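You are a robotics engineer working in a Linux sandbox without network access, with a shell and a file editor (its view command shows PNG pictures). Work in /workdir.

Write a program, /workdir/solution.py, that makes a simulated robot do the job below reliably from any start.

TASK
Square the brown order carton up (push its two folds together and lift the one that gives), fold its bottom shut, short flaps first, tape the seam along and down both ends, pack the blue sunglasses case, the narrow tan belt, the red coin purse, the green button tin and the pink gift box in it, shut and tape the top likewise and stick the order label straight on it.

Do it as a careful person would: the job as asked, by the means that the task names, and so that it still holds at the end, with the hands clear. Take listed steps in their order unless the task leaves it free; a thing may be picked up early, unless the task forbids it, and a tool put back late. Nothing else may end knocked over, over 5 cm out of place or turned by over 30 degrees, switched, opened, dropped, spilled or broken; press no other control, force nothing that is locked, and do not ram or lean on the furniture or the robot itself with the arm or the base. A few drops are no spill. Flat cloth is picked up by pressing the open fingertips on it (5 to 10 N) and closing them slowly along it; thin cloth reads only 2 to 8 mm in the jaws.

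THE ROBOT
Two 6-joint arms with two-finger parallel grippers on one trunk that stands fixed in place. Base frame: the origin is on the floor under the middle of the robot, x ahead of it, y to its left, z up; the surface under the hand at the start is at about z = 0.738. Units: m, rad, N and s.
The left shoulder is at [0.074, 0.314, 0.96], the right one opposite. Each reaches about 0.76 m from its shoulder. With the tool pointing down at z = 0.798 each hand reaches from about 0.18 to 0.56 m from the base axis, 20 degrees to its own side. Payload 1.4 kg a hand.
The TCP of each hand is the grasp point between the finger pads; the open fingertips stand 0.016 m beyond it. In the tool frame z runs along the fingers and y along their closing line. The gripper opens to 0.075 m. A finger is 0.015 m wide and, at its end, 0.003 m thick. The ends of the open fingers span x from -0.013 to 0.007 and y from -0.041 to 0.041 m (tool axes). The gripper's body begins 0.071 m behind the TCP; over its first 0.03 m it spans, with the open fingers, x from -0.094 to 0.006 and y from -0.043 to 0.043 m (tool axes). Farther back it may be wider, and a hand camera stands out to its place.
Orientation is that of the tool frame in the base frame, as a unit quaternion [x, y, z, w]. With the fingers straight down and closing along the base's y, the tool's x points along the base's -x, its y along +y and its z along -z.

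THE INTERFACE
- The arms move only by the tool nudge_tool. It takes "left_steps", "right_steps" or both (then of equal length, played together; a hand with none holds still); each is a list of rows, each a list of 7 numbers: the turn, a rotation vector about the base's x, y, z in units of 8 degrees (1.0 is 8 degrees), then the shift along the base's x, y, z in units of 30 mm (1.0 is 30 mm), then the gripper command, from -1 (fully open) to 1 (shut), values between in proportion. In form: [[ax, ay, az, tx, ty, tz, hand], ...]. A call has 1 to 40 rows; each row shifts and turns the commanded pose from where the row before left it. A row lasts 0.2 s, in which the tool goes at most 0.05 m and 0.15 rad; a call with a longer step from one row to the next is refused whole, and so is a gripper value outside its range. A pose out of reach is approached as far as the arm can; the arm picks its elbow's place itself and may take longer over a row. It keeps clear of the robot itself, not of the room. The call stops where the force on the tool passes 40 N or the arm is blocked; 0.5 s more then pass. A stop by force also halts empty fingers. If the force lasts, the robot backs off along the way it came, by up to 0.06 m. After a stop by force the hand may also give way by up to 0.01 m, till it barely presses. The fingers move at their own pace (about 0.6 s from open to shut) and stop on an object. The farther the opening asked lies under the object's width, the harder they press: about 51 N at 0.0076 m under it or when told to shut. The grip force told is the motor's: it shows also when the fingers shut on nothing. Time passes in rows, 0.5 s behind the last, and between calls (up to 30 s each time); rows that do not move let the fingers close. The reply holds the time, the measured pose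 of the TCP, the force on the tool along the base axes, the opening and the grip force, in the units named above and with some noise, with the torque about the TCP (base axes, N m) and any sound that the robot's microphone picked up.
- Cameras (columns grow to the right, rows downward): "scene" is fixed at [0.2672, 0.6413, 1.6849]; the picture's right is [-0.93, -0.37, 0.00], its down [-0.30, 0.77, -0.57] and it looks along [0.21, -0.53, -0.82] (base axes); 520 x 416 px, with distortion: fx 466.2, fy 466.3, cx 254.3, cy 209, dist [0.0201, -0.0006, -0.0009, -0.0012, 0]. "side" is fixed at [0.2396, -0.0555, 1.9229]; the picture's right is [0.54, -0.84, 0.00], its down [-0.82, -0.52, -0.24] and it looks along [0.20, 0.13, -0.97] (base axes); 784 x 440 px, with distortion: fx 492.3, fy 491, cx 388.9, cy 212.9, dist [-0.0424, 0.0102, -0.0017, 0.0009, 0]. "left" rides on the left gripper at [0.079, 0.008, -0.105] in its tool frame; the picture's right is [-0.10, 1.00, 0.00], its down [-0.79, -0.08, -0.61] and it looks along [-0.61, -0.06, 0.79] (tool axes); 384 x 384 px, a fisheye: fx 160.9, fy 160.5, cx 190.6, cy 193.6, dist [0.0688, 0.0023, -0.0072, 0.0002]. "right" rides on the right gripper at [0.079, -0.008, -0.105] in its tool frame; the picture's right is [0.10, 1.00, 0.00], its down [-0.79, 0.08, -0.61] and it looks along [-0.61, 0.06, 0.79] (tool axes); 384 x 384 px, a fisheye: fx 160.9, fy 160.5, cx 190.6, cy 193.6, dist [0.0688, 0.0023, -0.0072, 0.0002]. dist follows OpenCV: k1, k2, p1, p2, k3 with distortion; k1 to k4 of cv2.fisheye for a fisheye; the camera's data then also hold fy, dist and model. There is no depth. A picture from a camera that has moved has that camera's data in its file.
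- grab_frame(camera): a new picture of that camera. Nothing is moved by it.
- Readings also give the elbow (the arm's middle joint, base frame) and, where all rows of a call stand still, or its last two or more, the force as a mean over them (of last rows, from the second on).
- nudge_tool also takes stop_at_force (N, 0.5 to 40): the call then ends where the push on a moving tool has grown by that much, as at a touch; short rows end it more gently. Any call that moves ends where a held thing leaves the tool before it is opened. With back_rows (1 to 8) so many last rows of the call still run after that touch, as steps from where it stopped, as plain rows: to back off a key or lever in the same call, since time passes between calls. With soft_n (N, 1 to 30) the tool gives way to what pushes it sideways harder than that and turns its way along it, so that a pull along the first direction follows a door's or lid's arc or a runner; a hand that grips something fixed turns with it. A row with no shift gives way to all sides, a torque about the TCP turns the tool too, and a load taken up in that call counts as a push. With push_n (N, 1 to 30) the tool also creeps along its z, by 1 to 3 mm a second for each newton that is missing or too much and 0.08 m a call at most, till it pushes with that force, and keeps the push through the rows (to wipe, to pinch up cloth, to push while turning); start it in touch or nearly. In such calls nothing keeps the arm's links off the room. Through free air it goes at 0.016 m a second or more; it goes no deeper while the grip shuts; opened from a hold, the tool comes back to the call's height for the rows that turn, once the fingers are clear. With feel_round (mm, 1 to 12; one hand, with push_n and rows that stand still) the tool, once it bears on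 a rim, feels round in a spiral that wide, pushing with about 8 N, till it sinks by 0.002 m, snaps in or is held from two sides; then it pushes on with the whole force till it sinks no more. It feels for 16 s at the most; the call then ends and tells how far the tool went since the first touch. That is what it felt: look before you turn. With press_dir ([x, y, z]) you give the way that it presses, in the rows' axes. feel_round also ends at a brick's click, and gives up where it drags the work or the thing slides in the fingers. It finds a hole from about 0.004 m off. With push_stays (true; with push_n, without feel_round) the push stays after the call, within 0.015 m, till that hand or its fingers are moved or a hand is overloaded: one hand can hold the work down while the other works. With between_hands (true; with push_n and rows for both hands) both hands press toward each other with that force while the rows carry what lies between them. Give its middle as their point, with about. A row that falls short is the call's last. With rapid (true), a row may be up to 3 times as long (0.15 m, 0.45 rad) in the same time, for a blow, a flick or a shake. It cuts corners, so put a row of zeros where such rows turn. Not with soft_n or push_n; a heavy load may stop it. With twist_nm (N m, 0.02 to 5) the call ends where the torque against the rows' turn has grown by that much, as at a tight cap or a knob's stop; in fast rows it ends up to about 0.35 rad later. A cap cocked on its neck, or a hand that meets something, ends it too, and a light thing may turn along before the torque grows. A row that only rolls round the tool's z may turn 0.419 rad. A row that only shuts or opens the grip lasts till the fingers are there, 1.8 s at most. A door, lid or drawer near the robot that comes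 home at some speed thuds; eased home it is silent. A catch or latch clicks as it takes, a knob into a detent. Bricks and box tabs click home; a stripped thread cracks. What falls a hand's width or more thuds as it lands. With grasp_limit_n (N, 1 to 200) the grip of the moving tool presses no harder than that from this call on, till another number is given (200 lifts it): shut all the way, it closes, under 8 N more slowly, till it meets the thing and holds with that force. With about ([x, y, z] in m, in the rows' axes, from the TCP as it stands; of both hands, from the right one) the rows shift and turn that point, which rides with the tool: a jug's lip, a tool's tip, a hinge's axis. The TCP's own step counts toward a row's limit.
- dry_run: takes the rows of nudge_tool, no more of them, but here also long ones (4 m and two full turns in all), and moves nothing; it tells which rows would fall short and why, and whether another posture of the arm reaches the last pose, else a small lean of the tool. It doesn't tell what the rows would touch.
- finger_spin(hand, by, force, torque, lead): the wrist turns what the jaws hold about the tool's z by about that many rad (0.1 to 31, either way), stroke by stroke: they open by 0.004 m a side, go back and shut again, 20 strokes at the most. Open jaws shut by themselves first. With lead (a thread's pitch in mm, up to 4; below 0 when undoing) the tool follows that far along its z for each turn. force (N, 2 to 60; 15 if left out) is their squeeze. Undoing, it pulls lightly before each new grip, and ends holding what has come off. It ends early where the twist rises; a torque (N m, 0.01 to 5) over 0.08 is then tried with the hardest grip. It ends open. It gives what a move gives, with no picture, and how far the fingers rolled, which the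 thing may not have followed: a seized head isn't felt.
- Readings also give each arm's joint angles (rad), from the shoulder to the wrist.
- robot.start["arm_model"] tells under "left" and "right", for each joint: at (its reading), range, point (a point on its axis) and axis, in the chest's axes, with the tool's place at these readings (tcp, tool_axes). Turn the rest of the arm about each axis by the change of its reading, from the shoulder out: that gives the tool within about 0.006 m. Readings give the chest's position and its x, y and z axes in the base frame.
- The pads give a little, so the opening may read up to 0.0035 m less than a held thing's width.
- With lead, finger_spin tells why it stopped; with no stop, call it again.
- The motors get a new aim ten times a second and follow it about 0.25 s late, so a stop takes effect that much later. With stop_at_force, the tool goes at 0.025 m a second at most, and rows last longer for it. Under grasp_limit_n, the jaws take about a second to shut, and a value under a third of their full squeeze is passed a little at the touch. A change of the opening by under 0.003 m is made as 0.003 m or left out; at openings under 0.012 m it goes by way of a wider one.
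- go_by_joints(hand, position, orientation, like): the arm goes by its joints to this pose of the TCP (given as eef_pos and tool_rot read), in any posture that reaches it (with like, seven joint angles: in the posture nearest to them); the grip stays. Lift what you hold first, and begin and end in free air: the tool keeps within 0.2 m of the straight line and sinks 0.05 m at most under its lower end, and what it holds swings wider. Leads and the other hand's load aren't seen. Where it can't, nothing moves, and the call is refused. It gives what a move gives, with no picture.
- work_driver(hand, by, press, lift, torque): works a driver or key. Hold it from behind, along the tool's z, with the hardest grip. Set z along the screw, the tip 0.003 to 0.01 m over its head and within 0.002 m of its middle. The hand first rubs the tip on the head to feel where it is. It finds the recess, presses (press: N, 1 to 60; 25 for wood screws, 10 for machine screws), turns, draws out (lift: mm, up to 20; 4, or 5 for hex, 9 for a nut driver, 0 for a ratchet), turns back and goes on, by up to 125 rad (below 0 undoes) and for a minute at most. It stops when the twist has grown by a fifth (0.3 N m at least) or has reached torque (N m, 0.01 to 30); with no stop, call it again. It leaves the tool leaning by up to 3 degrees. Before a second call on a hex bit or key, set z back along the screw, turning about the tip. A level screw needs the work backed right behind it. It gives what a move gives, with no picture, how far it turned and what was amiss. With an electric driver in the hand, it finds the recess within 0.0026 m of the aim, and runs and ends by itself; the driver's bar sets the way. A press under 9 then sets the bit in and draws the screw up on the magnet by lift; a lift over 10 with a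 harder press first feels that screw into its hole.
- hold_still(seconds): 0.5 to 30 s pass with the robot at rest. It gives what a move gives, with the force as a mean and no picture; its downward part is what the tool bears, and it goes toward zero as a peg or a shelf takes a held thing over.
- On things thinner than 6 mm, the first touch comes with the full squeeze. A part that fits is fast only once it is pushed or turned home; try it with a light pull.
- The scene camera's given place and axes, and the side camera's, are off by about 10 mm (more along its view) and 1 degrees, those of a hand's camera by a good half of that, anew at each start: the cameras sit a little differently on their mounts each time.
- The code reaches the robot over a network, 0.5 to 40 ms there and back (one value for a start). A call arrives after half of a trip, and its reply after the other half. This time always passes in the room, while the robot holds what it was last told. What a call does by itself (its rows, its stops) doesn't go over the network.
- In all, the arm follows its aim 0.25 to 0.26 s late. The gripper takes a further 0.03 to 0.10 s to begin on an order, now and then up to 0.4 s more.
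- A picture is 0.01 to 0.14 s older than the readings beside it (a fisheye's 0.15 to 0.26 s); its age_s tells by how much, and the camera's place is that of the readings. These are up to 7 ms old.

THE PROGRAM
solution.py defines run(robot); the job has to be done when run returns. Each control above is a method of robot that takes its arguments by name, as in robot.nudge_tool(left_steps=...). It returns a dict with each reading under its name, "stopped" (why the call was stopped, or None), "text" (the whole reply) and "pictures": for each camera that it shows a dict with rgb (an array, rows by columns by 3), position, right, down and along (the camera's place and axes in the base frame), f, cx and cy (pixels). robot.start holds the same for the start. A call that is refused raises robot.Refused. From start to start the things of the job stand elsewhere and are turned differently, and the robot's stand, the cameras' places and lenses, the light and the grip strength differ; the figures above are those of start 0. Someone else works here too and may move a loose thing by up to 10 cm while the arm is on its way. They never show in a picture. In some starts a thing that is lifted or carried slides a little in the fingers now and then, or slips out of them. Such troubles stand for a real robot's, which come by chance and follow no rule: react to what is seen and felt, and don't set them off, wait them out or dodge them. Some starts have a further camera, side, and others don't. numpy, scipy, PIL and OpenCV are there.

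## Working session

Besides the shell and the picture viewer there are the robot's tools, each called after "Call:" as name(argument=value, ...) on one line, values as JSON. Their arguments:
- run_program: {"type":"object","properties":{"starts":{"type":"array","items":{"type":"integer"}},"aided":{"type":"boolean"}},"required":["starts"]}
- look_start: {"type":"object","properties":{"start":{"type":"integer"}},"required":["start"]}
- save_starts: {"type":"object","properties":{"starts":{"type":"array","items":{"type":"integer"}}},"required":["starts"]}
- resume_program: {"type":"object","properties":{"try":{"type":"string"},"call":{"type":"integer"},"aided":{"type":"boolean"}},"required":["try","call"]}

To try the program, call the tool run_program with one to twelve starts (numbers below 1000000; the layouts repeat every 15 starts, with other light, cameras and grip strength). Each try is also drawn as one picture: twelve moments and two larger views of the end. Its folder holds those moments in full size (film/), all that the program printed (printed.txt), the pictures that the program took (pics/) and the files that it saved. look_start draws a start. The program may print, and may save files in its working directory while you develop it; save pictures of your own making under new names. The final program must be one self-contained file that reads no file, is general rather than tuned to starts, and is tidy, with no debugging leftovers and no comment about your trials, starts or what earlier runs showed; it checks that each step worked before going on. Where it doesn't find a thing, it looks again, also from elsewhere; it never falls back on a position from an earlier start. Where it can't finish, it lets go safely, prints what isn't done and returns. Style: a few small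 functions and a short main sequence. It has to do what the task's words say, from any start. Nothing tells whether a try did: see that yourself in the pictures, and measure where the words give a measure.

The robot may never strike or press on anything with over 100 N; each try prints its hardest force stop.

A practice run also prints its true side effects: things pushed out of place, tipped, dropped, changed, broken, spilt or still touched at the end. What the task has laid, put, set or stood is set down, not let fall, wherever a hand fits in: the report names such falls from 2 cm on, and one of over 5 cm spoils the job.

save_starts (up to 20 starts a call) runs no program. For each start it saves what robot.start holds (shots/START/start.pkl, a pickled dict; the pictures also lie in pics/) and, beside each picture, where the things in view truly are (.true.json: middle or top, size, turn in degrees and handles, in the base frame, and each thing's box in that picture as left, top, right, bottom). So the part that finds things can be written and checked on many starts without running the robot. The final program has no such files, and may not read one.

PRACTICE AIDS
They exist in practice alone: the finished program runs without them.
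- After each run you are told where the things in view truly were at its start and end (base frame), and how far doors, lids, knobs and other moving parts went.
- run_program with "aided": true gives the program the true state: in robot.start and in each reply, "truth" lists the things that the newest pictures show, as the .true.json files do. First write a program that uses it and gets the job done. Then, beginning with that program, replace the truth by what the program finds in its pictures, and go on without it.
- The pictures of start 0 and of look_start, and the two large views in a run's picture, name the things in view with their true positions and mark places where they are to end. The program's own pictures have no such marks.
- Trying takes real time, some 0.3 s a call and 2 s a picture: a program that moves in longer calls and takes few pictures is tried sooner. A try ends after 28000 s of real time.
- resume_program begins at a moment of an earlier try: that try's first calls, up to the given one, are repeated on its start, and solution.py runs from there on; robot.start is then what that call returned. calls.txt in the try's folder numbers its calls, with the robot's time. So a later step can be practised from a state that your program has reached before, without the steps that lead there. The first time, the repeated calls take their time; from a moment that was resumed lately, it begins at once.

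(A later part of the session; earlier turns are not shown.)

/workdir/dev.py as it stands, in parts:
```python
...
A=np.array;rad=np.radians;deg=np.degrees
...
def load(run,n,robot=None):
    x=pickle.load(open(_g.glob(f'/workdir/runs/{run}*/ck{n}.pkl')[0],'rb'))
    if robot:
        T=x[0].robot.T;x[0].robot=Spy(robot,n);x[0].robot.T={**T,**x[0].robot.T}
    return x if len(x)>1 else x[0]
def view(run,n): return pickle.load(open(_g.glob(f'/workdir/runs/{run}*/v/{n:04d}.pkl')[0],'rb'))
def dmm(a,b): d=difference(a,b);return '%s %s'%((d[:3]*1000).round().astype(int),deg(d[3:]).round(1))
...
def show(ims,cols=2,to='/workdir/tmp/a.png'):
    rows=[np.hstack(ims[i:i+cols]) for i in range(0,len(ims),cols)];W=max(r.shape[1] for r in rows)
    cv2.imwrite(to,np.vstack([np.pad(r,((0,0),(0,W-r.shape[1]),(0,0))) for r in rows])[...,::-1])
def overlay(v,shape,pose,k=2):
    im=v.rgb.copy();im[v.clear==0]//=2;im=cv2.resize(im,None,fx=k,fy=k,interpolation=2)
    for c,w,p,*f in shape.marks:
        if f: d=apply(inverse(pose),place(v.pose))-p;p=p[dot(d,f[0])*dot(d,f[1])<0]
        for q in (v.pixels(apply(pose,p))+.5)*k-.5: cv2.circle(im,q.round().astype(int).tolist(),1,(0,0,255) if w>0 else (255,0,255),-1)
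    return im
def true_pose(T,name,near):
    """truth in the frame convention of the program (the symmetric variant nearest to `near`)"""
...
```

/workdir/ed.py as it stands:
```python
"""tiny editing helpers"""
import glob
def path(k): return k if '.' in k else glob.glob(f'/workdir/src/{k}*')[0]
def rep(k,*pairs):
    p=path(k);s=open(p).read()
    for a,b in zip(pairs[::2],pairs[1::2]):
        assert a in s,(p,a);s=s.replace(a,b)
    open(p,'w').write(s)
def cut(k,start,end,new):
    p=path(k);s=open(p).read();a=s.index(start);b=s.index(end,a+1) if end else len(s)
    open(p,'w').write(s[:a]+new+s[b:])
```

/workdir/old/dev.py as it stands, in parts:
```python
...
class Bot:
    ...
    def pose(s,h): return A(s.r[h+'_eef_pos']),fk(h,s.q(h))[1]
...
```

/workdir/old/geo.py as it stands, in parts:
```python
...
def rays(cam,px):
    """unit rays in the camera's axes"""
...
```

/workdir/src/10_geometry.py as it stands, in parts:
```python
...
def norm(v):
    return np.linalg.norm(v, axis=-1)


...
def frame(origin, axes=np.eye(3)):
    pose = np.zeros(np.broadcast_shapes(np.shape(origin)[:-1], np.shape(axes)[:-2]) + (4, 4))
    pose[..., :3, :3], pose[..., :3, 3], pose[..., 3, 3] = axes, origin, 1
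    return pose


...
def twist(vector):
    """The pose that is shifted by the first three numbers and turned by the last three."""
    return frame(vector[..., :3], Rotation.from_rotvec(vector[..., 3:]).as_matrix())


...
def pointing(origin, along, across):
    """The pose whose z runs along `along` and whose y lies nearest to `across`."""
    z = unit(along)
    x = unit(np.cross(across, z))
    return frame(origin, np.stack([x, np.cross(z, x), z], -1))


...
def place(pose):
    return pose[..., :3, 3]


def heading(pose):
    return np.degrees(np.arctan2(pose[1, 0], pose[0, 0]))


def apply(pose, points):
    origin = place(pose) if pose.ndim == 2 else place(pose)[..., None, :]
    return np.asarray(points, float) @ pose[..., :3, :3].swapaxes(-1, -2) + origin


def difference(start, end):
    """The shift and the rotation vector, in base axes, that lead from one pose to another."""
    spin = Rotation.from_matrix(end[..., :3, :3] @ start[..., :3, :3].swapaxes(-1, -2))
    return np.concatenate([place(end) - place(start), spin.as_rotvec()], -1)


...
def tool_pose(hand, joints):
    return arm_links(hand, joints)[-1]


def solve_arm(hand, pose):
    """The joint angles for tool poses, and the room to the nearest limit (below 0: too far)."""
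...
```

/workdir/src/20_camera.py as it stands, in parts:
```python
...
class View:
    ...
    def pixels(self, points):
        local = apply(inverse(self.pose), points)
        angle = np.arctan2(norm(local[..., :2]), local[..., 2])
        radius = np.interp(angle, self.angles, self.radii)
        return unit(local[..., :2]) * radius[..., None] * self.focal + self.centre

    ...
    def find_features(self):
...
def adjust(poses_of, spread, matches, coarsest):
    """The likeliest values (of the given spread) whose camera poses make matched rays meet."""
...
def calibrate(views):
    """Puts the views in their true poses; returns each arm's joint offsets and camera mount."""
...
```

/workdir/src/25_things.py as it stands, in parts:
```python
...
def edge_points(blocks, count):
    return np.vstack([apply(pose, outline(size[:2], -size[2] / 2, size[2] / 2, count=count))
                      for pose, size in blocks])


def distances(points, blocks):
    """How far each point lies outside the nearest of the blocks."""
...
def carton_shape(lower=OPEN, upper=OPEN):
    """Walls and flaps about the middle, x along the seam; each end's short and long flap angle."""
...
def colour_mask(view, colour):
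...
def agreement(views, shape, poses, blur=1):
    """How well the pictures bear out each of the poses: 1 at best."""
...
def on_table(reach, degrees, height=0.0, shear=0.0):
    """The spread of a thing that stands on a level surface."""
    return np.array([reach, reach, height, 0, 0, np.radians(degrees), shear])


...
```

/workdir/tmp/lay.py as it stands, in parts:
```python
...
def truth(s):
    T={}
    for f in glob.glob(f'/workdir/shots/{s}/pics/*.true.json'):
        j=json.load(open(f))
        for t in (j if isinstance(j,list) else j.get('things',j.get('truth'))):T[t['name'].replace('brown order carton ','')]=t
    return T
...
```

View /workdir/tmp/a.png

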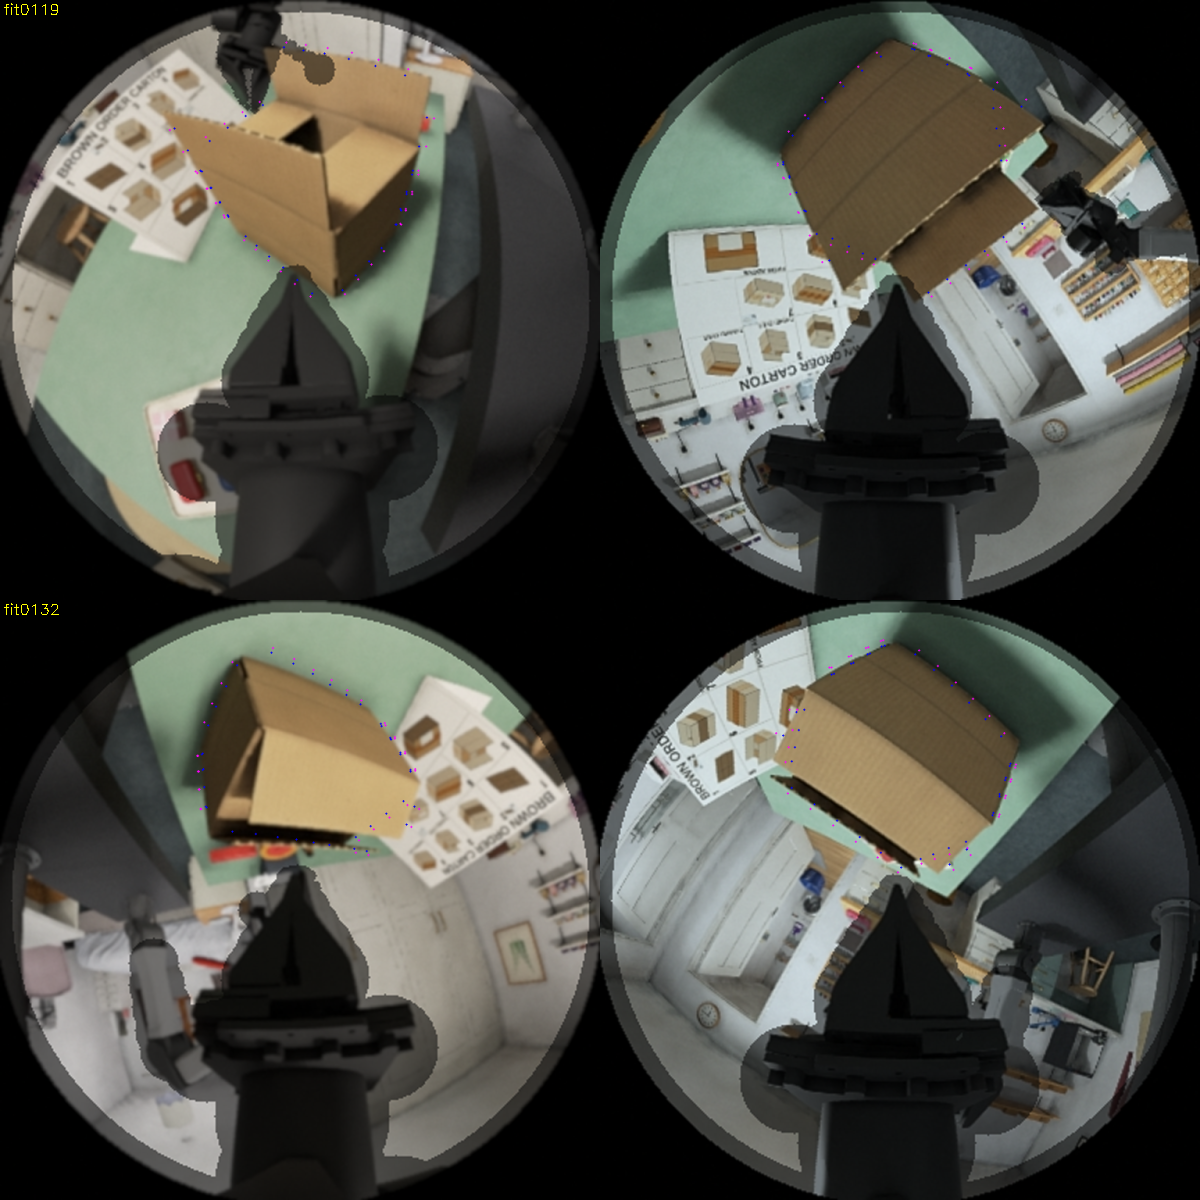

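```bash
cd /workdir && cat > tmp/rel.py <<'E'
from dev import *
import glob
def survey_views(run):
    V=[pickle.load(open(f,'rb')) for f in sorted(glob.glob(f'runs/{run}/v/0*.pkl'))[:16]]
    calibrate(V);return V
def reloc(S,v):
    v.find_features();found=[]
    for i,s in enumerate(S):
        alike=s.looks@v.looks.T;best=alike.argmax(1);second,first=np.partition(alike,-2,axis=1)[:,-2:].T
        good=(1-first<.6*(1-second))&(alike.argmax(0)[best]==np.arange(len(best)))
        found.append((np.full(good.sum(),i),np.full(good.sum(),len(S)),s.rays[good],v.rays[best[good]]))
    M=[np.concatenate(c) for c in zip(*found)];q=solve_arm(v.hand,v.tool)[0];P=A([s.pose for s in S])
    val,n=adjust(lambda d:np.vstack([P,[tool_pose(v.hand,q+d)@v.mount]]),np.full(6,.02),M,.06)
    return val,n,len(M[0]),tool_pose(v.hand,q+val)
if __name__=='__main__':
  S=survey_views(sys.argv[1])
  for run in sys.argv[1:]:
    for f in sorted(glob.glob(f'runs/{run}/v/0*.pkl')):
        v=pickle.load(open(f,'rb'))
        if v.n<=32: v=[s for s in S if s.n==v.n][0];rig=load(sys.argv[1],32);print(v.n,v.hand[0],deg(v.joints).round(),deg(solve_arm(v.hand,v.tool)[0]-v.joints-rig.offsets[v.hand]).round(1));continue
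        val,n,m,T=reloc(S,v);print(v.n,v.hand[0],deg(v.joints).round(),deg(val).round(1),n,m,dmm(v.tool,T))
E
./py tmp/rel.py 057_start17 058_start17 | sort -s -k2,2; ./py -c "
from dev import *
r=load('057_start17',96);print({h:deg(o) for h,o in r.offsets.items()})"
```

```text
3 l [-52. -10. 116.  47.  66. -45.] [-0.  -0.1 -0.   0.  -0.1  0. ]
7 l [-24.   2. 129.   5.  86. -87.] [ 0.   0.  -0.   0.  -0.1  0.1]
11 l [-28.  28.  93.  62.  42. -60.] [ 0.1  0.  -0.1 -0.   0.1 -0. ]
15 l [-39. -10. 120.  69.  27.  10.] [-0.   0.  -0.1 -0.2  0.2 -0.3]
19 l [ -5.  -5. 139.   1.  86.  76.] [ 0.  -0.1  0.   0.1 -0.1  0. ]
23 l [  8.  10. 118.  27.  69.  28.] [-0.1  0.1 -0.  -0.   0.2  0.1]
27 l [ 25. -16. 130.   5.  89. -27.] [-0.  -0.   0.1  0.  -0.1 -0.1]
31 l [ 28. -10. 122.  38. 126.   5.] [ 0.1  0.1  0.1  0.  -0.2  0.3]
35 l [ 24.   0.  90.  72.  78. -39.] [ 0.3  0.6 -0.6  0.2  0.2  0.1] 554 743 [ 1 -2  0] [ 0.2  0.1 -0.2]
47 l [-8. 18. 88. 69. 47. 26.] [-0.1  0.3 -0.1 -0.1  0.2 -0.2] 461 665 [ 1  1 -2] [ 0.2  0.  -0. ]
73 l [-12.  13. 109.  56.  30.  47.] [ 0.   0.4 -0.1 -0.3  0.1 -0.4] 494 661 [ 1  0 -2] [ 0.1 -0.2 -0.2]
93 l [-14.  15. 111.  56.  29.  57.] [-0.   0.2  0.1 -0.3  0.  -0.1] 334 468 [ 0  0 -1] [ 0.1 -0.2 -0.1]
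104 l [-22.  -5. 139.  43.  23.  99.] [-0.1  0.1 -0.  -0.2  0.1 -0.3] 195 353 [0 1 0] [ 0.2 -0.3 -0. ]
105 l [ 27. -11. 100.  57.  72. -57.] [-0.2  0.2 -0.1 -0.   0.  -0.1] 290 452 [ 1  1 -1] [0.1 0.  0.1]
116 l [-20.  -0. 129.  45.  34.  91.] [-0.2 -0.   0.2 -0.2  0.  -0.4] 229 362 [ 0  1 -1] [ 0.2 -0.4 -0. ]
129 l [ 20.  -7.  94.  63.  64. -57.] [ 0.1  0.1 -0.1  0.   0.3  0. ] 360 541 [0 0 0] [ 0.2 -0.   0.1]
4 r [-52. -10. 116.  47.  67. -45.] [-0.  -0.   0.   0.  -0.   0.2]
8 r [-24.   2. 129.   6.  86. -87.] [ 0.1 -0.   0.   0.1 -0.2  0.2]
12 r [-28.  28.  93.  61.  42. -59.] [ 0.1  0.1 -0.1 -0.1  0.1 -0.2]
16 r [-39. -10. 119.  69.  28.   9.] [-0.  -0.1  0.  -0.  -0.  -0.2]
20 r [ -5.  -4. 138.   2.  86.  76.] [-0.1  0.  -0.  -0.   0.1 -0. ]
24 r [  8.  10. 118.  27.  69.  28.] [-0.  -0.  -0.1 -0.1  0.2 -0.1]
28 r [ 25. -16. 130.   4.  89. -27.] [ 0.   0.   0.1  0.1  0.  -0.1]
32 r [ 28. -10. 122.  39. 127.   6.] [-0.   0.1 -0.   0.  -0.1 -0. ]
38 r [ 32.   6.  81.  72.  83. -26.] [ 0.1 -0.3  0.3  0.   0.4 -0.1] 500 693 [-1 -1  0] [-0.3 -0.1  0.1]
50 r [-10.  13.  94.  66.  52.  44.] [-0.   0.1  0.  -0.2  0.1 -0.1] 509 708 [ 1 -1 -1] [-0.2 -0.2  0. ]
76 r [ 8. 14. 73. 73. 56.  2.] [ 0.1  0.1  0.3 -0.4  0.3  0. ] 315 499 [ 1  0 -2] [-0.3 -0.  -0. ]
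96 r [-5. 18. 95. 61. 30. 44.] [-0.1  0.3 -0.  -0.1 -0.  -0.4] 228 398 [ 1 -1 -2] [-0.  -0.2  0.1]
107 r [17. 14. 70. 70. 53. -5.] [ 0.   0.1  0.3 -0.2  0.3 -0.2] 314 473 [ 1  0 -2] [-0.3 -0.   0. ]
108 r [ 25.   2.  81.  69.  63. -38.] [-0.1 -0.3  0.4  0.   0.3 -0.3] 217 397 [-1 -2 -1] [-0.4 -0.1 -0. ]
119 r [11. 20. 64. 72. 54. -1.] [ 0.  -0.4  0.4  0.1  0.3  0. ] 336 516 [-2 -1  0] [-0.3  0.1 -0.1]
132 r [ 36. -11.  98.  52.  74. -53.] [-0.3 -0.2  0.3  0.2  0.2 -0.3] 142 279 [ 0 -3 -1] [-0.4  0.  -0.2]
{'left': array([ 0.932,  0.167,  0.181, -0.236, -0.403,  2.461]), 'right': array([-0.858,  0.559,  0.477,  1.343, -0.29 , -2.817])}
```

```bash
cd /workdir && cat > tmp/f.py <<'E'
from dev import *
import dev
rig=load('058_start17',132);ims=[]
for a,b in((105,108),(116,119),(129,132)):
    V=[view('058',a),view('058',b)];c=V[1].things['carton'];T={**V[0].truth,**V[1].truth};F=rig.gauge@true_pose(T,'carton',c.pose)
    print('true score',agreement(V,c.shape,F[None]),[agreement([v],c.shape,F[None]) for v in V])
    for sp in (on_table(.11,25,shear=.2),)*3+(on_table(.11,25),on_table(.02,5,.01,.1)):
        p,s=dev._fit(V,c.shape,c.pose,sp);P=pointing(place(p),p[:3,2],np.cross(p[:3,2],p[:3,0]));print('  %.2f'%s,dmm(F,P),'%.1f'%deg(p[:3,0]@p[:3,1]))
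    ims+=[overlay(V[0],c.shape,F),cv2.resize(np.dstack([colour_mask(V[0],'card')*255]*3).astype(np.uint8),None,fx=2,fy=2)]
show(ims[2:],2)
E
./py tmp/f.py
```

```text
true score [0.619] [array([0.685]), array([0.556])]
  0.67 [-4  1  0] [ 0.  -0.  -3.7] -1.0
  0.67 [-4  1  0] [ 0.  -0.  -3.8] -0.9
  0.67 [-4  1  0] [ 0.  -0.  -3.6] -1.6
  0.66 [-3  2  0] [ 0.  -0.  -2.9] -0.0
  0.70 [ 0  2 -5] [ 0.  -0.   2.7] 0.2
true score [0.517] [array([0.709]), array([0.336])]
  0.70 [4 7 0] [ 0.   0.  -3.6] -0.2
  0.70 [4 7 0] [ 0.   0.  -3.5] -0.2
  0.70 [4 7 0] [ 0.   0.  -3.7] -0.6
  0.70 [4 7 0] [ 0.   0.  -3.5] -0.0
  0.73 [ 3  6 -2] [ 0.   0.  -2.3] -0.3
true score [0.487] [array([0.704]), array([0.27])]
  0.61 [-10  13   0] [0.  0.  2.1] -8.4
  0.61 [-10  12   0] [0.  0.  2.2] -8.3
  0.61 [5 9 0] [ 0.   0.  -4.8] 0.6
  0.61 [ 4 10  0] [ 0.   0.  -4.7] 0.0
  0.60 [ 4 10 10] [ 0.   0.  -4.8] -0.2
```

View /workdir/tmp/a.png

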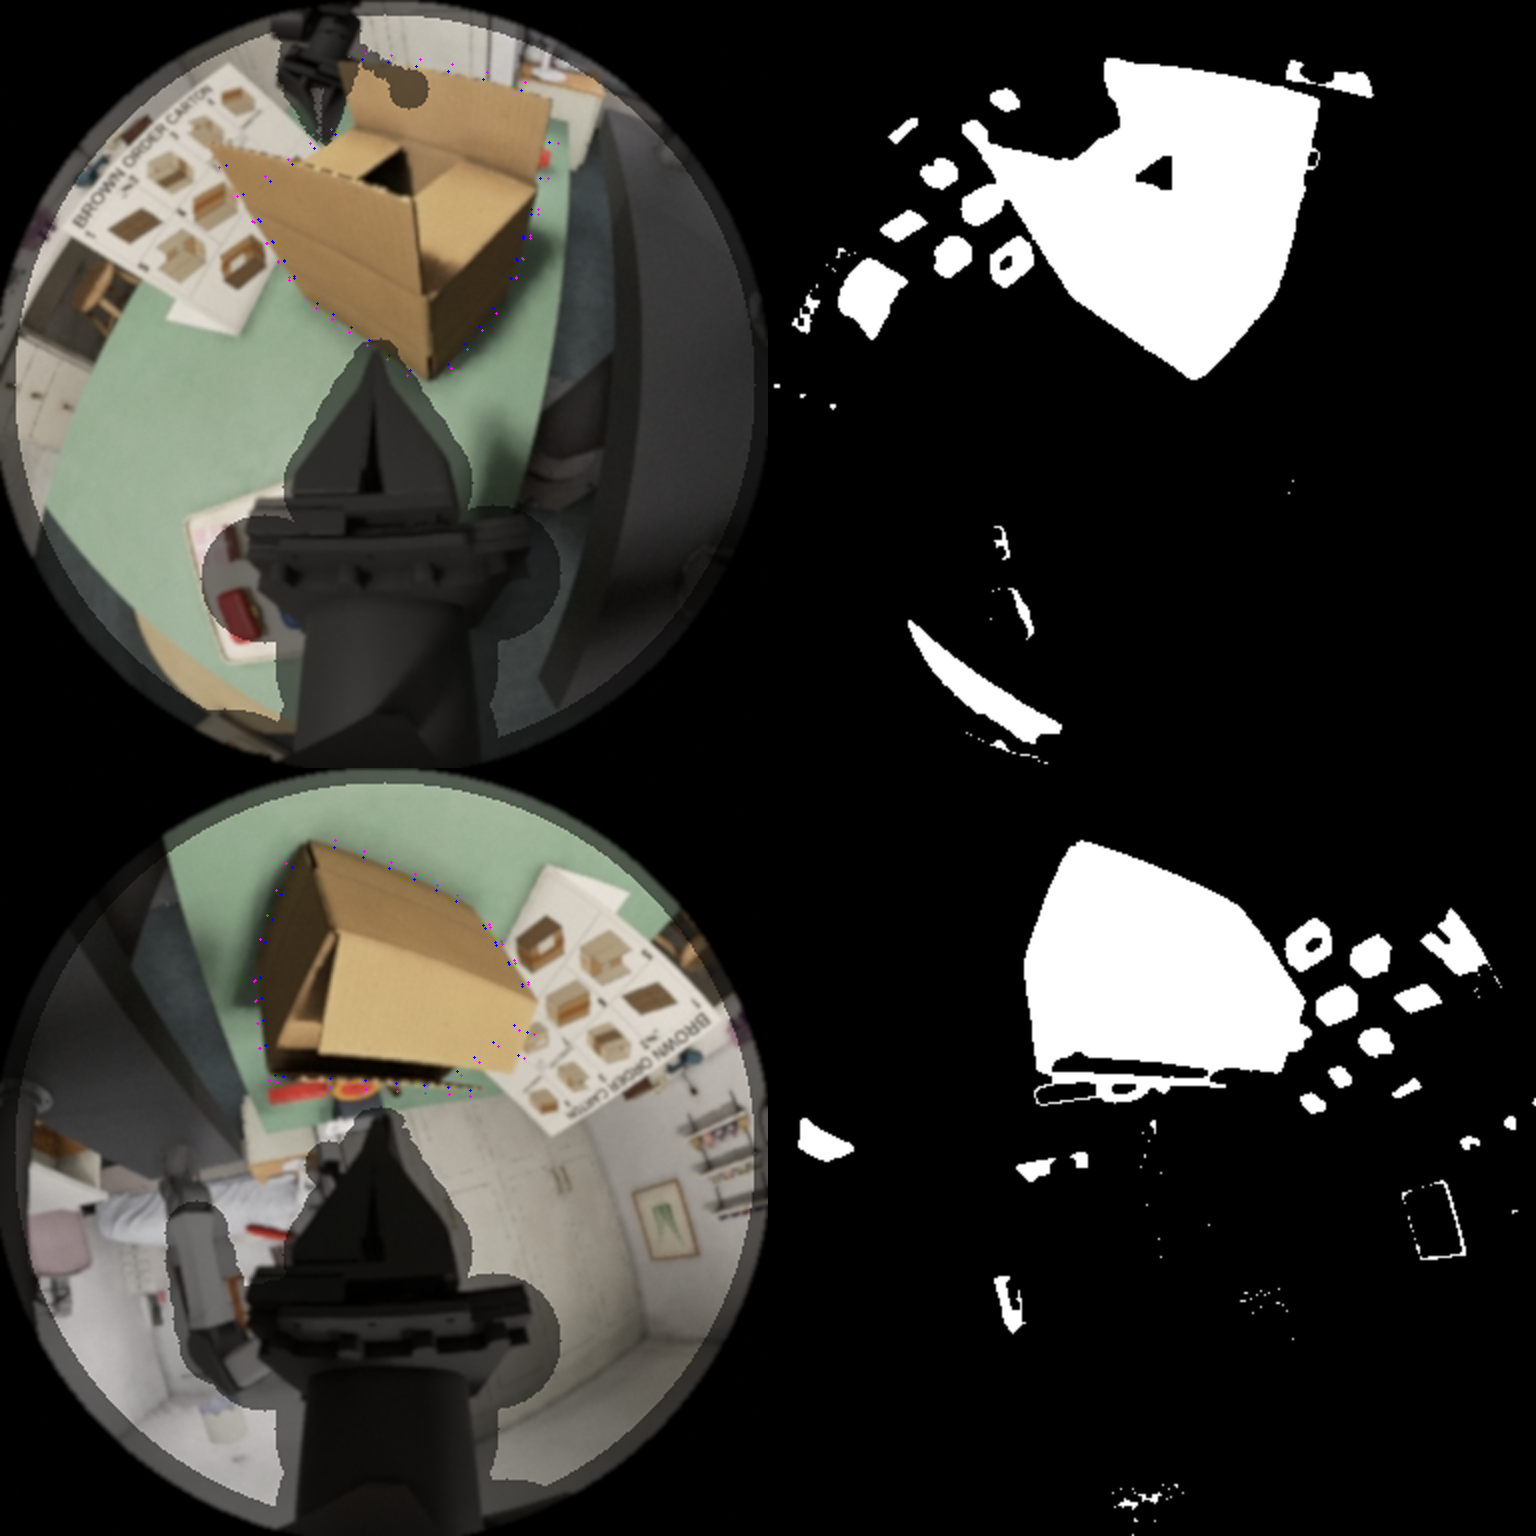

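```bash
cd /workdir && cat > tmp/f.py <<'E'
from dev import *
import dev
rig=load('058_start17',132);ims=[]
sp=A([.03,.03,.03,.1,.1,.1,.1])
for a,b in((105,108),(116,119),(129,132)):
    V=[view('058',a),view('058',b)];c=V[1].things['carton'];T={**V[0].truth,**V[1].truth};F=rig.gauge@true_pose(T,'carton',c.pose)
    print(place(F),[place(v.pose) for v in V])
    for W in (V[:1],V[:1],V[1:],V[1:],V,V):
        p,s=dev._fit(W,c.shape,F,sp);p,s=dev._fit(W,c.shape,p,sp/3);P=pointing(place(p),p[:3,2],np.cross(p[:3,2],p[:3,0]));print(' ',[v.hand for v in W],'%.2f'%s,dmm(F,P),'%.1f'%deg(p[:3,0]@p[:3,1]))
print(place(rig.things['table'].pose),rig.gauge)
E
./py tmp/f.py
```

```text
[0.428 0.013 0.872] [array([0.32 , 0.263, 1.115]), array([ 0.319, -0.236,  1.113])]
  ['left'] 0.93 [ 5 -3 -7] [0.7 1.8 5.2] 2.0
  ['left'] 0.97 [ 2 -3 -7] [0.1 0.8 3.6] 0.1
  ['right'] 0.88 [ 1  2 -7] [ 2.7 -3.8 -3.7] -3.7
  ['right'] 0.88 [ 0  2 -8] [ 2.7 -3.6 -3.8] -3.5
  ['left', 'right'] 0.71 [-1  5 -4] [-1.6 -0.3  2.4] 2.6
  ['left', 'right'] 0.71 [-1  3 -4] [-1.1 -0.   2.6] 1.2
[0.436 0.02  0.872] [array([0.328, 0.271, 1.116]), array([ 0.334, -0.227,  1.117])]
  ['left'] 0.91 [ 4 -6 -7] [1.5 1.8 1.4] 2.2
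  ['left'] 0.90 [ 4 -2 -5] [ 0.1  2.1 -0.3] 0.9
  ['right'] 0.73 [ 3 11 -3] [-1.6  1.6  1.7] -1.2
  ['right'] 0.73 [ 8  9 -3] [-1.9  2.2  2.9] 2.1
  ['left', 'right'] 0.74 [ 3  7 -3] [-1.   0.8 -2.7] -0.4
  ['left', 'right'] 0.74 [ 5  7 -3] [-1.1  1.1 -3.1] 0.2
[0.436 0.022 0.872] [array([0.33 , 0.278, 1.114]), array([ 0.33 , -0.217,  1.115])]
  ['left'] 0.81 [ 7 -4 -2] [ 1.7  3.7 -0.3] 1.7
  ['left'] 0.81 [ 7 -3 -2] [ 1.3  3.8 -0.6] 1.8
  ['right'] 0.77 [-9 13 -3] [0.9 2.4 6. ] -8.4
  ['right'] 0.79 [-10  17  -7] [0.2 2.7 4.2] -9.9
  ['left', 'right'] 0.65 [ 6 12 13] [ 0.1  1.8 -6.1] -0.6
  ['left', 'right'] 0.65 [ 7 12 13] [ 0.2  1.6 -6.5] -0.1
[0.213 0.    0.736] [[ 1.     0.019  0.    -0.008]
 [-0.019  1.     0.    -0.001]
 [ 0.     0.     1.     0.   ]
 [ 0.     0.     0.     1.   ]]
```

```bash
cd /workdir && cat >> dev.py <<'E'
def wire(v,shape,pose,k=4,size=700):
    E=edge_points(shape.blocks,12);px=(v.pixels(apply(pose,E))+.5)*k-.5;im=cv2.resize(v.rgb,None,fx=k,fy=k,interpolation=2)
    for q in px: cv2.circle(im,q.round().astype(int).tolist(),1,(0,0,255),-1)
    c=(px.min(0)+px.max(0))/2;r=int(np.ptp(px,axis=0).max()+60)
    return cv2.resize(cv2.getRectSubPix(im,(r,r),tuple(c)),(size,size),interpolation=cv2.INTER_AREA)
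E
cat > tmp/f.py <<'E'
from dev import *
import dev
rig=load('058_start17',132);ims=[]
for n in(105,108,116,119):
    v=view('058',n);c=v.things['carton'];T={**view('058',105 if n<110 else 116).truth,**view('058',108 if n<110 else 119).truth};F=true_pose(T,'carton',c.pose)
    print(n,place(F),heading(F),{k:(t.get('pivot'),t.get('axis'),t.get('now')) for k,t in v.truth.items() if 'wall' in k})
    ims.append(wire(v,c.shape,rig.gauge@F,size=600))
show(ims,2)
E
./py tmp/f.py
```

```text
105 [0.435 0.022 0.872] 93.33847054376434 {'right wall': ([0.36, -0.103, 0.872], [0.0, 0.0, 1.0], 89.8), 'back wall': ([0.529, -0.091, 0.872], [0.0, 0.0, 1.0], 90.2), 'left wall': ([0.511, 0.149, 0.872], [0.0, 0.0, 1.0], 89.8)}
108 [0.435 0.022 0.872] 93.33847054376434 {'left wall': ([0.511, 0.149, 0.872], [0.0, 0.0, 1.0], 89.8), 'right wall': ([0.36, -0.103, 0.872], [0.0, 0.0, 1.0], 89.8), 'back wall': ([0.529, -0.091, 0.872], [0.0, 0.0, 1.0], 90.2)}
116 [0.444 0.03  0.872] 157.93210043758978 {'right wall': ([0.522, -0.092, 0.872], [0.0, 0.0, 1.0], 87.7), 'left wall': ([0.365, 0.151, 0.872], [0.0, 0.0, 1.0], 87.7)}
119 [0.444 0.03  0.872] 157.93210043758978 {'left wall': ([0.365, 0.151, 0.872], [0.0, 0.0, 1.0], 87.7), 'back wall': ([0.589, 0.065, 0.872], [0.0, 0.0, 1.0], 92.3)}
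```

View /workdir/tmp/a.png

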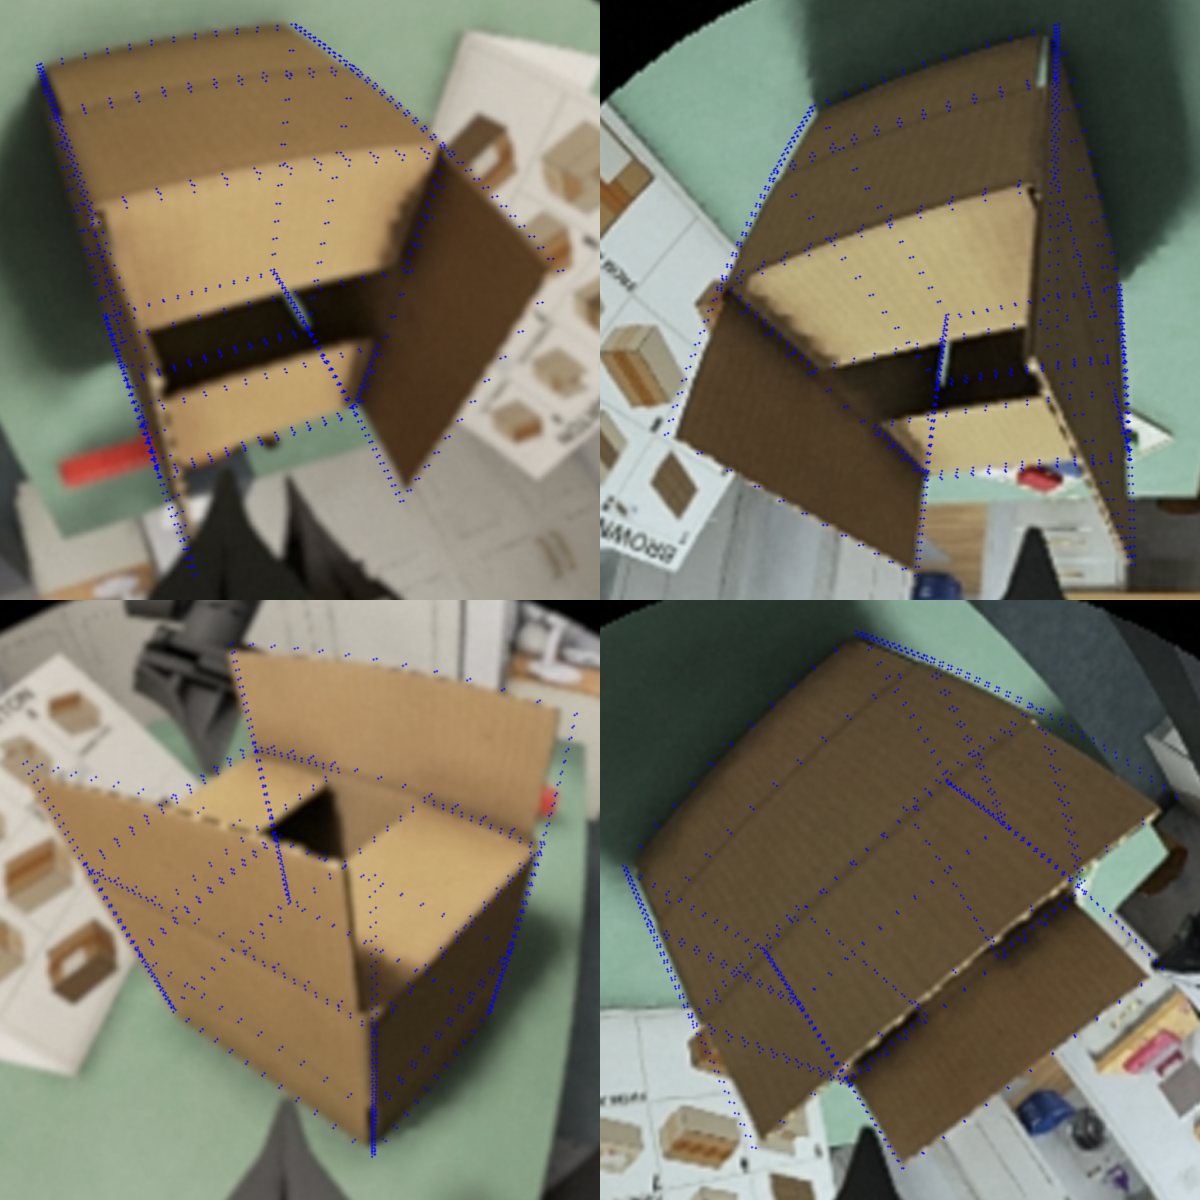

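```bash
cd /workdir && ./py -c "
from ed import *
rep('25','(FLAP, along + CARD, CARD)))','(FLAP, along - SLIT, CARD)))','LENGTH, WIDTH, WALL, FLAP, CARD = 0.24, 0.17, 0.102, 0.085, 0.003','LENGTH, WIDTH, WALL, FLAP, CARD, SLIT = 0.24, 0.17, 0.102, 0.085, 0.003, 0.006')
"
cat > tmp/f.py <<'E'
from dev import *
import dev,glob
sets=[]
for run,ck in(('057_start17',96),('057_start21',120),('057_start28',107),('058_start17',132)):
    rig=load(run,ck);ns=sorted(int(f[-8:-4]) for f in glob.glob(f'runs/{run}/v/0*.pkl'))
    for f in sorted(glob.glob(f'runs/{run}/v/fit*.png')):
        b=int(f[-8:-4]);V=[view(run,ns[ns.index(b)-1]),view(run,b)];c=V[1].things['carton']
        if len(c.shape.blocks)>1: sets.append((V,rig.gauge@true_pose({**V[0].truth,**V[1].truth},'carton',c.pose),OPEN if run<'058' else (90,0) if b<130 else (90,53)))
pickle.dump(sets,open('tmp/sets.pkl','wb'))
for slit in(-.003,.002,.006,.01,.014):
    dev.SLIT=slit;o=[]
    for V,F,up in sets:
        p,s=dev._fit(V,carton_shape(OPEN,up),F,on_table(.02,8,shear=.2),200);P=pointing(place(p),p[:3,2],np.cross(p[:3,2],p[:3,0]));d=difference(F,P);o.append((s,norm(d[:3])*1000,deg(d[5])))
    o=A(o);print(slit,[len(m[2]) for m in carton_shape().marks],o[:,0].round(2),o[:,1].round(),o[:,2].round())
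E
./py tmp/f.py
```

```text
-0.003 [40, 40, 48, 48] [0.73 0.75 0.81 0.79 0.69 0.75 0.88 0.77 0.77 0.64 0.7  0.58] [1. 2. 7. 7. 6. 5. 5. 3. 4. 3. 8. 7.] [ 1.  2. -2.  0.  4. -0.  2.  2.  0.  2. -3. -2.]
0.002 [40, 40, 44, 44] [0.75 0.77 0.8  0.78 0.69 0.75 0.86 0.78 0.82 0.69 0.7  0.61] [1. 1. 7. 6. 4. 4. 6. 2. 4. 2. 9. 9.] [ 1.  2. -3.  0.  1.  1.  2.  1.  1. -2. -4. -3.]
0.006 [36, 36, 44, 44] [0.77 0.79 0.79 0.79 0.71 0.75 0.86 0.81 0.82 0.71 0.69 0.61] [1. 1. 6. 7. 4. 3. 5. 2. 4. 2. 6. 8.] [ 1.  2. -2.  0.  1.  2.  2.  2.  1. -1. -3. -3.]
0.01 [30, 30, 36, 36] [0.75 0.82 0.79 0.79 0.72 0.76 0.85 0.81 0.81 0.73 0.7  0.61] [2. 1. 4. 6. 4. 2. 5. 1. 3. 1. 5. 7.] [ 1.  2. -2.  0.  1.  2.  2.  2.  2. -1. -1. -2.]
0.014 [28, 28, 36, 36] [0.75 0.82 0.79 0.78 0.74 0.73 0.84 0.81 0.8  0.72 0.7  0.63] [ 1.  1.  5.  6.  4.  2.  5.  2.  2.  1.  4. 12.] [ 1.  2. -2.  1.  1.  2.  2.  1.  2.  3. -1.  4.]
```

```bash
cd /workdir && cat > tmp/sil.py <<'E'
from dev import *
import dev
from scipy.optimize import least_squares
def sd(v,colour):
    m=(colour_mask(v,colour)>.5).astype(np.uint8);return np.where(m,.5-cv2.distanceTransform(m,cv2.DIST_L2,5),cv2.distanceTransform(1-m,cv2.DIST_L2,5)-.5)
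def outl(v,blocks,pose,k=3):
    im=np.zeros((384*k,384*k),np.uint8);P=[]
    for bp,size in blocks:
        px=v.pixels(apply(pose,edge_points([(bp,size)],8)));P.append(px)
        for f in px.reshape(2,4,8,2): cv2.fillPoly(im,[(f[[0,2,1,3]].reshape(-1,2)*k).round().astype(np.int32)],1)
    px=np.vstack(P);d=cv2.distanceTransform(cv2.morphologyEx(im,cv2.MORPH_CLOSE,np.ones((9,9))),cv2.DIST_L2,5)
    i=(px*k).round().astype(int).clip(0,384*k-1);j=px.round().astype(int).clip(0,383)
    return (d[i[:,1],i[:,0]]<1.5)&(v.clear[j[:,1],j[:,0]]>0)
def refine(V,shape_of,pose,free,x0):
    D=[sd(v,'card') for v in V];x=A(x0,float)
    def P(x): return frame(place(pose)+x[:3],twist(x[:6])[:3,:3]@pose[:3,:3]@(np.eye(3)+x[6]*np.outer(X,Y)))
    for it in range(3):
        sel=[outl(v,shape_of(x[7:]),P(x)) for v in V]
        def res(y):
            z=x.copy();z[free]=y;E=apply(P(z),edge_points(shape_of(z[7:]),8))
            return np.concatenate([ndimage.map_coordinates(d,v.pixels(E[s]).T[::-1],order=1) for v,d,s in zip(V,D,sel)])
        r=least_squares(res,x[free],loss='cauchy',f_scale=1.5 if it<2 else 1,x_scale=.01,diff_step=None);x[free]=r.x
    return x,np.median(abs(r.fun))
def blocks(up,p):
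    dev.contour_marks=lambda *a:[];dev.SLIT,dev.LENGTH,dev.WIDTH,dev.FLAP=p;return carton_shape(OPEN,up).blocks
if __name__=='__main__':
  for V,F,up in pickle.load(open('tmp/sets.pkl','rb')):
    print('heading %.0f'%heading(F))
    for free in([0,1,5,6],[0,1,2,5,6,7,8,9,10],list(range(11))):
        x,r=refine(V,lambda p:blocks(up,p),F,free,[0]*7+[.006,.24,.17,.085]);print('  ',(x[:3]*1000).round(),deg(x[3:7]).round(1),(x[7:]*1000).round(1),'%.2f'%r)
E
./py tmp/sil.py
```

```text
heading 88
   [ 1. -0.  0.] [ 0.   0.   1.  -2.3] [  6. 240. 170.  85.] 0.87
   [-1. -2. -2.] [ 0.   0.   0.9 -1.4] [ 10.1 232.2 181.9  81.6] 0.79
   [-1.  2.  4.] [-2.7  1.4  1.  -3. ] [ 11.9 243.7 162.   83.5] 0.50
heading 92
   [1. 0. 0.] [ 0.   0.   1.9 -0.6] [  6. 240. 170.  85.] 0.74
   [ 2.  0. -2.] [ 0.   0.   2.1 -0.7] [  7.4 235.9 170.8  83.9] 0.71
   [ 3.  1. -4.] [ 0.4  1.5  1.2 -0.4] [  6.1 236.5 168.1  85.6] 0.43
heading 148
   [1. 6. 0.] [ 0.   0.  -1.2  4.3] [  6. 240. 170.  85.] 0.63
   [ 3.  3. -4.] [0.  0.  1.  7.3] [  3.5 239.1 160.8  88.7] 0.41
   [ 3.  2. -3.] [0.2 0.7 0.5 7.9] [  5.2 238.9 163.2  86.7] 0.42
heading 88
   [-5.  0.  0.] [ 0.   0.  -0.   7.2] [  6. 240. 170.  85.] 0.74
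   [-5.  1. -6.] [ 0.   0.  -0.5  6.3] [  7.4 239.3 175.5  85.5] 0.40
   [-6.  1. -5.] [-0.4  0.7 -0.4  6.8] [  8.3 240.8 173.6  85.1] 0.41
heading 87
   [-1.  3.  0.] [ 0.   0.   1.4 -1.9] [  6. 240. 170.  85.] 0.77
   [-2.  4. -0.] [ 0.   0.   1.  -2.3] [  6.3 240.1 163.9  84.3] 0.61
   [-2.  4. -1.] [-0.   1.7  1.2 -2.4] [  5.6 238.4 165.5  84.8] 0.42
heading 147
   [-1.  2.  0.] [0.  0.  1.6 6.3] [  6. 240. 170.  85.] 0.88
   [-4.  2. -1.] [0.  0.  2.2 5.1] [  3.4 230.6 173.5  83.3] 0.51
   [-5.  3.  3.] [-0.2  1.1  1.8  4.1] [ -1.4 228.1 175.7  80.7] 0.43
heading 86
   [-4. -2.  0.] [0.  0.  1.2 3.8] [  6. 240. 170.  85.] 0.47
   [-5. -2.  1.] [0.  0.  1.2 3.8] [  9.4 239.5 172.4  83.8] 0.48
   [-4. -1. -1.] [-1.2  0.9  1.3  3.7] [  7.1 236.8 176.2  85.6] 0.40
heading 88
   [-2. -1.  0.] [ 0.   0.   1.3 -1.2] [  6. 240. 170.  85.] 0.58
   [-1. -4. -7.] [ 0.   0.   1.5 -2.7] [  1.7 238.4 168.   91.2] 0.59
   [-1. -3. -5.] [-0.   0.8  1.3 -2.1] [  2.2 239.6 166.3  90. ] 0.38
heading 147
   [-1.  2.  0.] [0.  0.  0.8 4.9] [  6. 240. 170.  85.] 0.71
   [-0. -1. -6.] [0.  0.  2.5 6.9] [  4.  236.3 166.   89. ] 0.44
   [-1. -1. -3.] [0.5 1.1 2.8 6.7] [  1.4 235.4 166.4  86.6] 0.40
heading 92
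   [2. 1. 0.] [ 0.   0.   0.5 -1.3] [  6. 240. 170.  85.] 1.05
   [ 3.  2. -4.] [ 0.   0.   0.5 -0.2] [  5.7 232.7 168.4  86.3] 0.48
   [ 3.  1. -4.] [ 0.1  1.   0.5 -0.5] [  5.8 233.8 167.   85.9] 0.39
heading 157
   [4. 5. 0.] [ 0.   0.  -1.3  0.5] [  6. 240. 170.  85.] 0.71
   [ 4.  3. -6.] [ 0.   0.  -0.   2.1] [  5.  238.2 165.2  88.4] 0.46
   [ 3.  2. -3.] [0.  1.  0.4 2. ] [  3.1 236.1 166.6  85.6] 0.38
heading 157
   [2. 8. 0.] [ 0.   0.  -2.5 -0.2] [  6. 240. 170.  85.] 0.82
   [ 1.  3. -1.] [0.  0.  0.3 1.5] [  4.4 232.7 167.1  82.4] 0.49
   [0. 3. 0.] [0.4 1.2 0.8 1.1] [  5.1 232.6 167.5  81.4] 0.41
```

```bash
cd /workdir && ./py -c "
from ed import *
rep('25','((1, -0.003), (-1, 0.005))]','((1, INN), (-1, OUT))]','distances(point, blocks) < 0.003','distances(point, blocks) < 0.005')
"
cat > tmp/f.py <<'E'
from dev import *
import dev
sets=pickle.load(open('tmp/sets.pkl','rb'))
for dev.INN,dev.OUT in((-.003,.005),(-.005,.003),(-.006,.002),(-.006,.0),(-.008,.001),(-.005,-.001)):
    o=[]
    for V,F,up in sets:
        p,s=dev._fit(V,carton_shape(OPEN,up),F,on_table(.02,8,shear=.2),200);P=pointing(place(p),p[:3,2],np.cross(p[:3,2],p[:3,0]));d=difference(F,P);o.append((s,norm(d[:3])*1000,deg(d[5])))
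    o=A(o);print(dev.INN,dev.OUT,o[:,0].round(2),o[:,1].round(),o[:,2].round(1))
E
./py tmp/f.py
```

```text
-0.003 0.005 [0.76 0.79 0.8  0.78 0.71 0.76 0.86 0.79 0.82 0.7  0.7  0.62] [2. 1. 6. 6. 4. 3. 5. 2. 3. 2. 7. 8.] [ 1.1  1.8 -2.6  0.1  0.7  1.6  1.5  2.2  1.4 -1.2 -2.8 -3.2]
-0.005 0.003 [0.82 0.84 0.83 0.78 0.8  0.84 0.83 0.8  0.86 0.83 0.75 0.69] [2. 2. 4. 7. 4. 3. 6. 2. 2. 1. 5. 5.] [ 1.1  1.9 -0.9  0.1  0.4  2.7  1.5  1.8  2.3  0.5 -1.   0.1]
-0.006 0.002 [0.81 0.84 0.83 0.75 0.81 0.84 0.78 0.8  0.85 0.85 0.74 0.72] [1. 1. 5. 7. 4. 4. 6. 2. 2. 2. 4. 4.] [0.7 2.1 0.1 0.3 0.4 3.5 1.6 1.8 2.9 0.5 0.  0.7]
-0.006 0.0 [0.69 0.72 0.76 0.63 0.72 0.75 0.6  0.68 0.75 0.79 0.67 0.67] [1. 2. 4. 6. 4. 5. 7. 2. 3. 2. 2. 5.] [ 0.4  2.8  0.7 -1.4 -0.3  4.1  1.2  1.6  3.7  0.6  1.9  0.6]
-0.008 0.001 [0.78 0.83 0.84 0.71 0.81 0.83 0.7  0.79 0.82 0.88 0.75 0.73] [2. 1. 5. 8. 5. 5. 7. 3. 2. 2. 2. 4.] [0.8 2.  1.1 0.1 0.3 4.5 1.3 1.7 3.5 0.5 1.3 1.2]
-0.005 -0.001 [0.58 0.62 0.65 0.54 0.61 0.64 0.49 0.57 0.64 0.69 0.57 0.57] [1. 3. 5. 9. 5. 6. 6. 2. 3. 2. 3. 5.] [ 0.   3.2  0.5  0.  -0.5  4.3  0.5  1.6  3.5  0.5  1.8  0.3]
```

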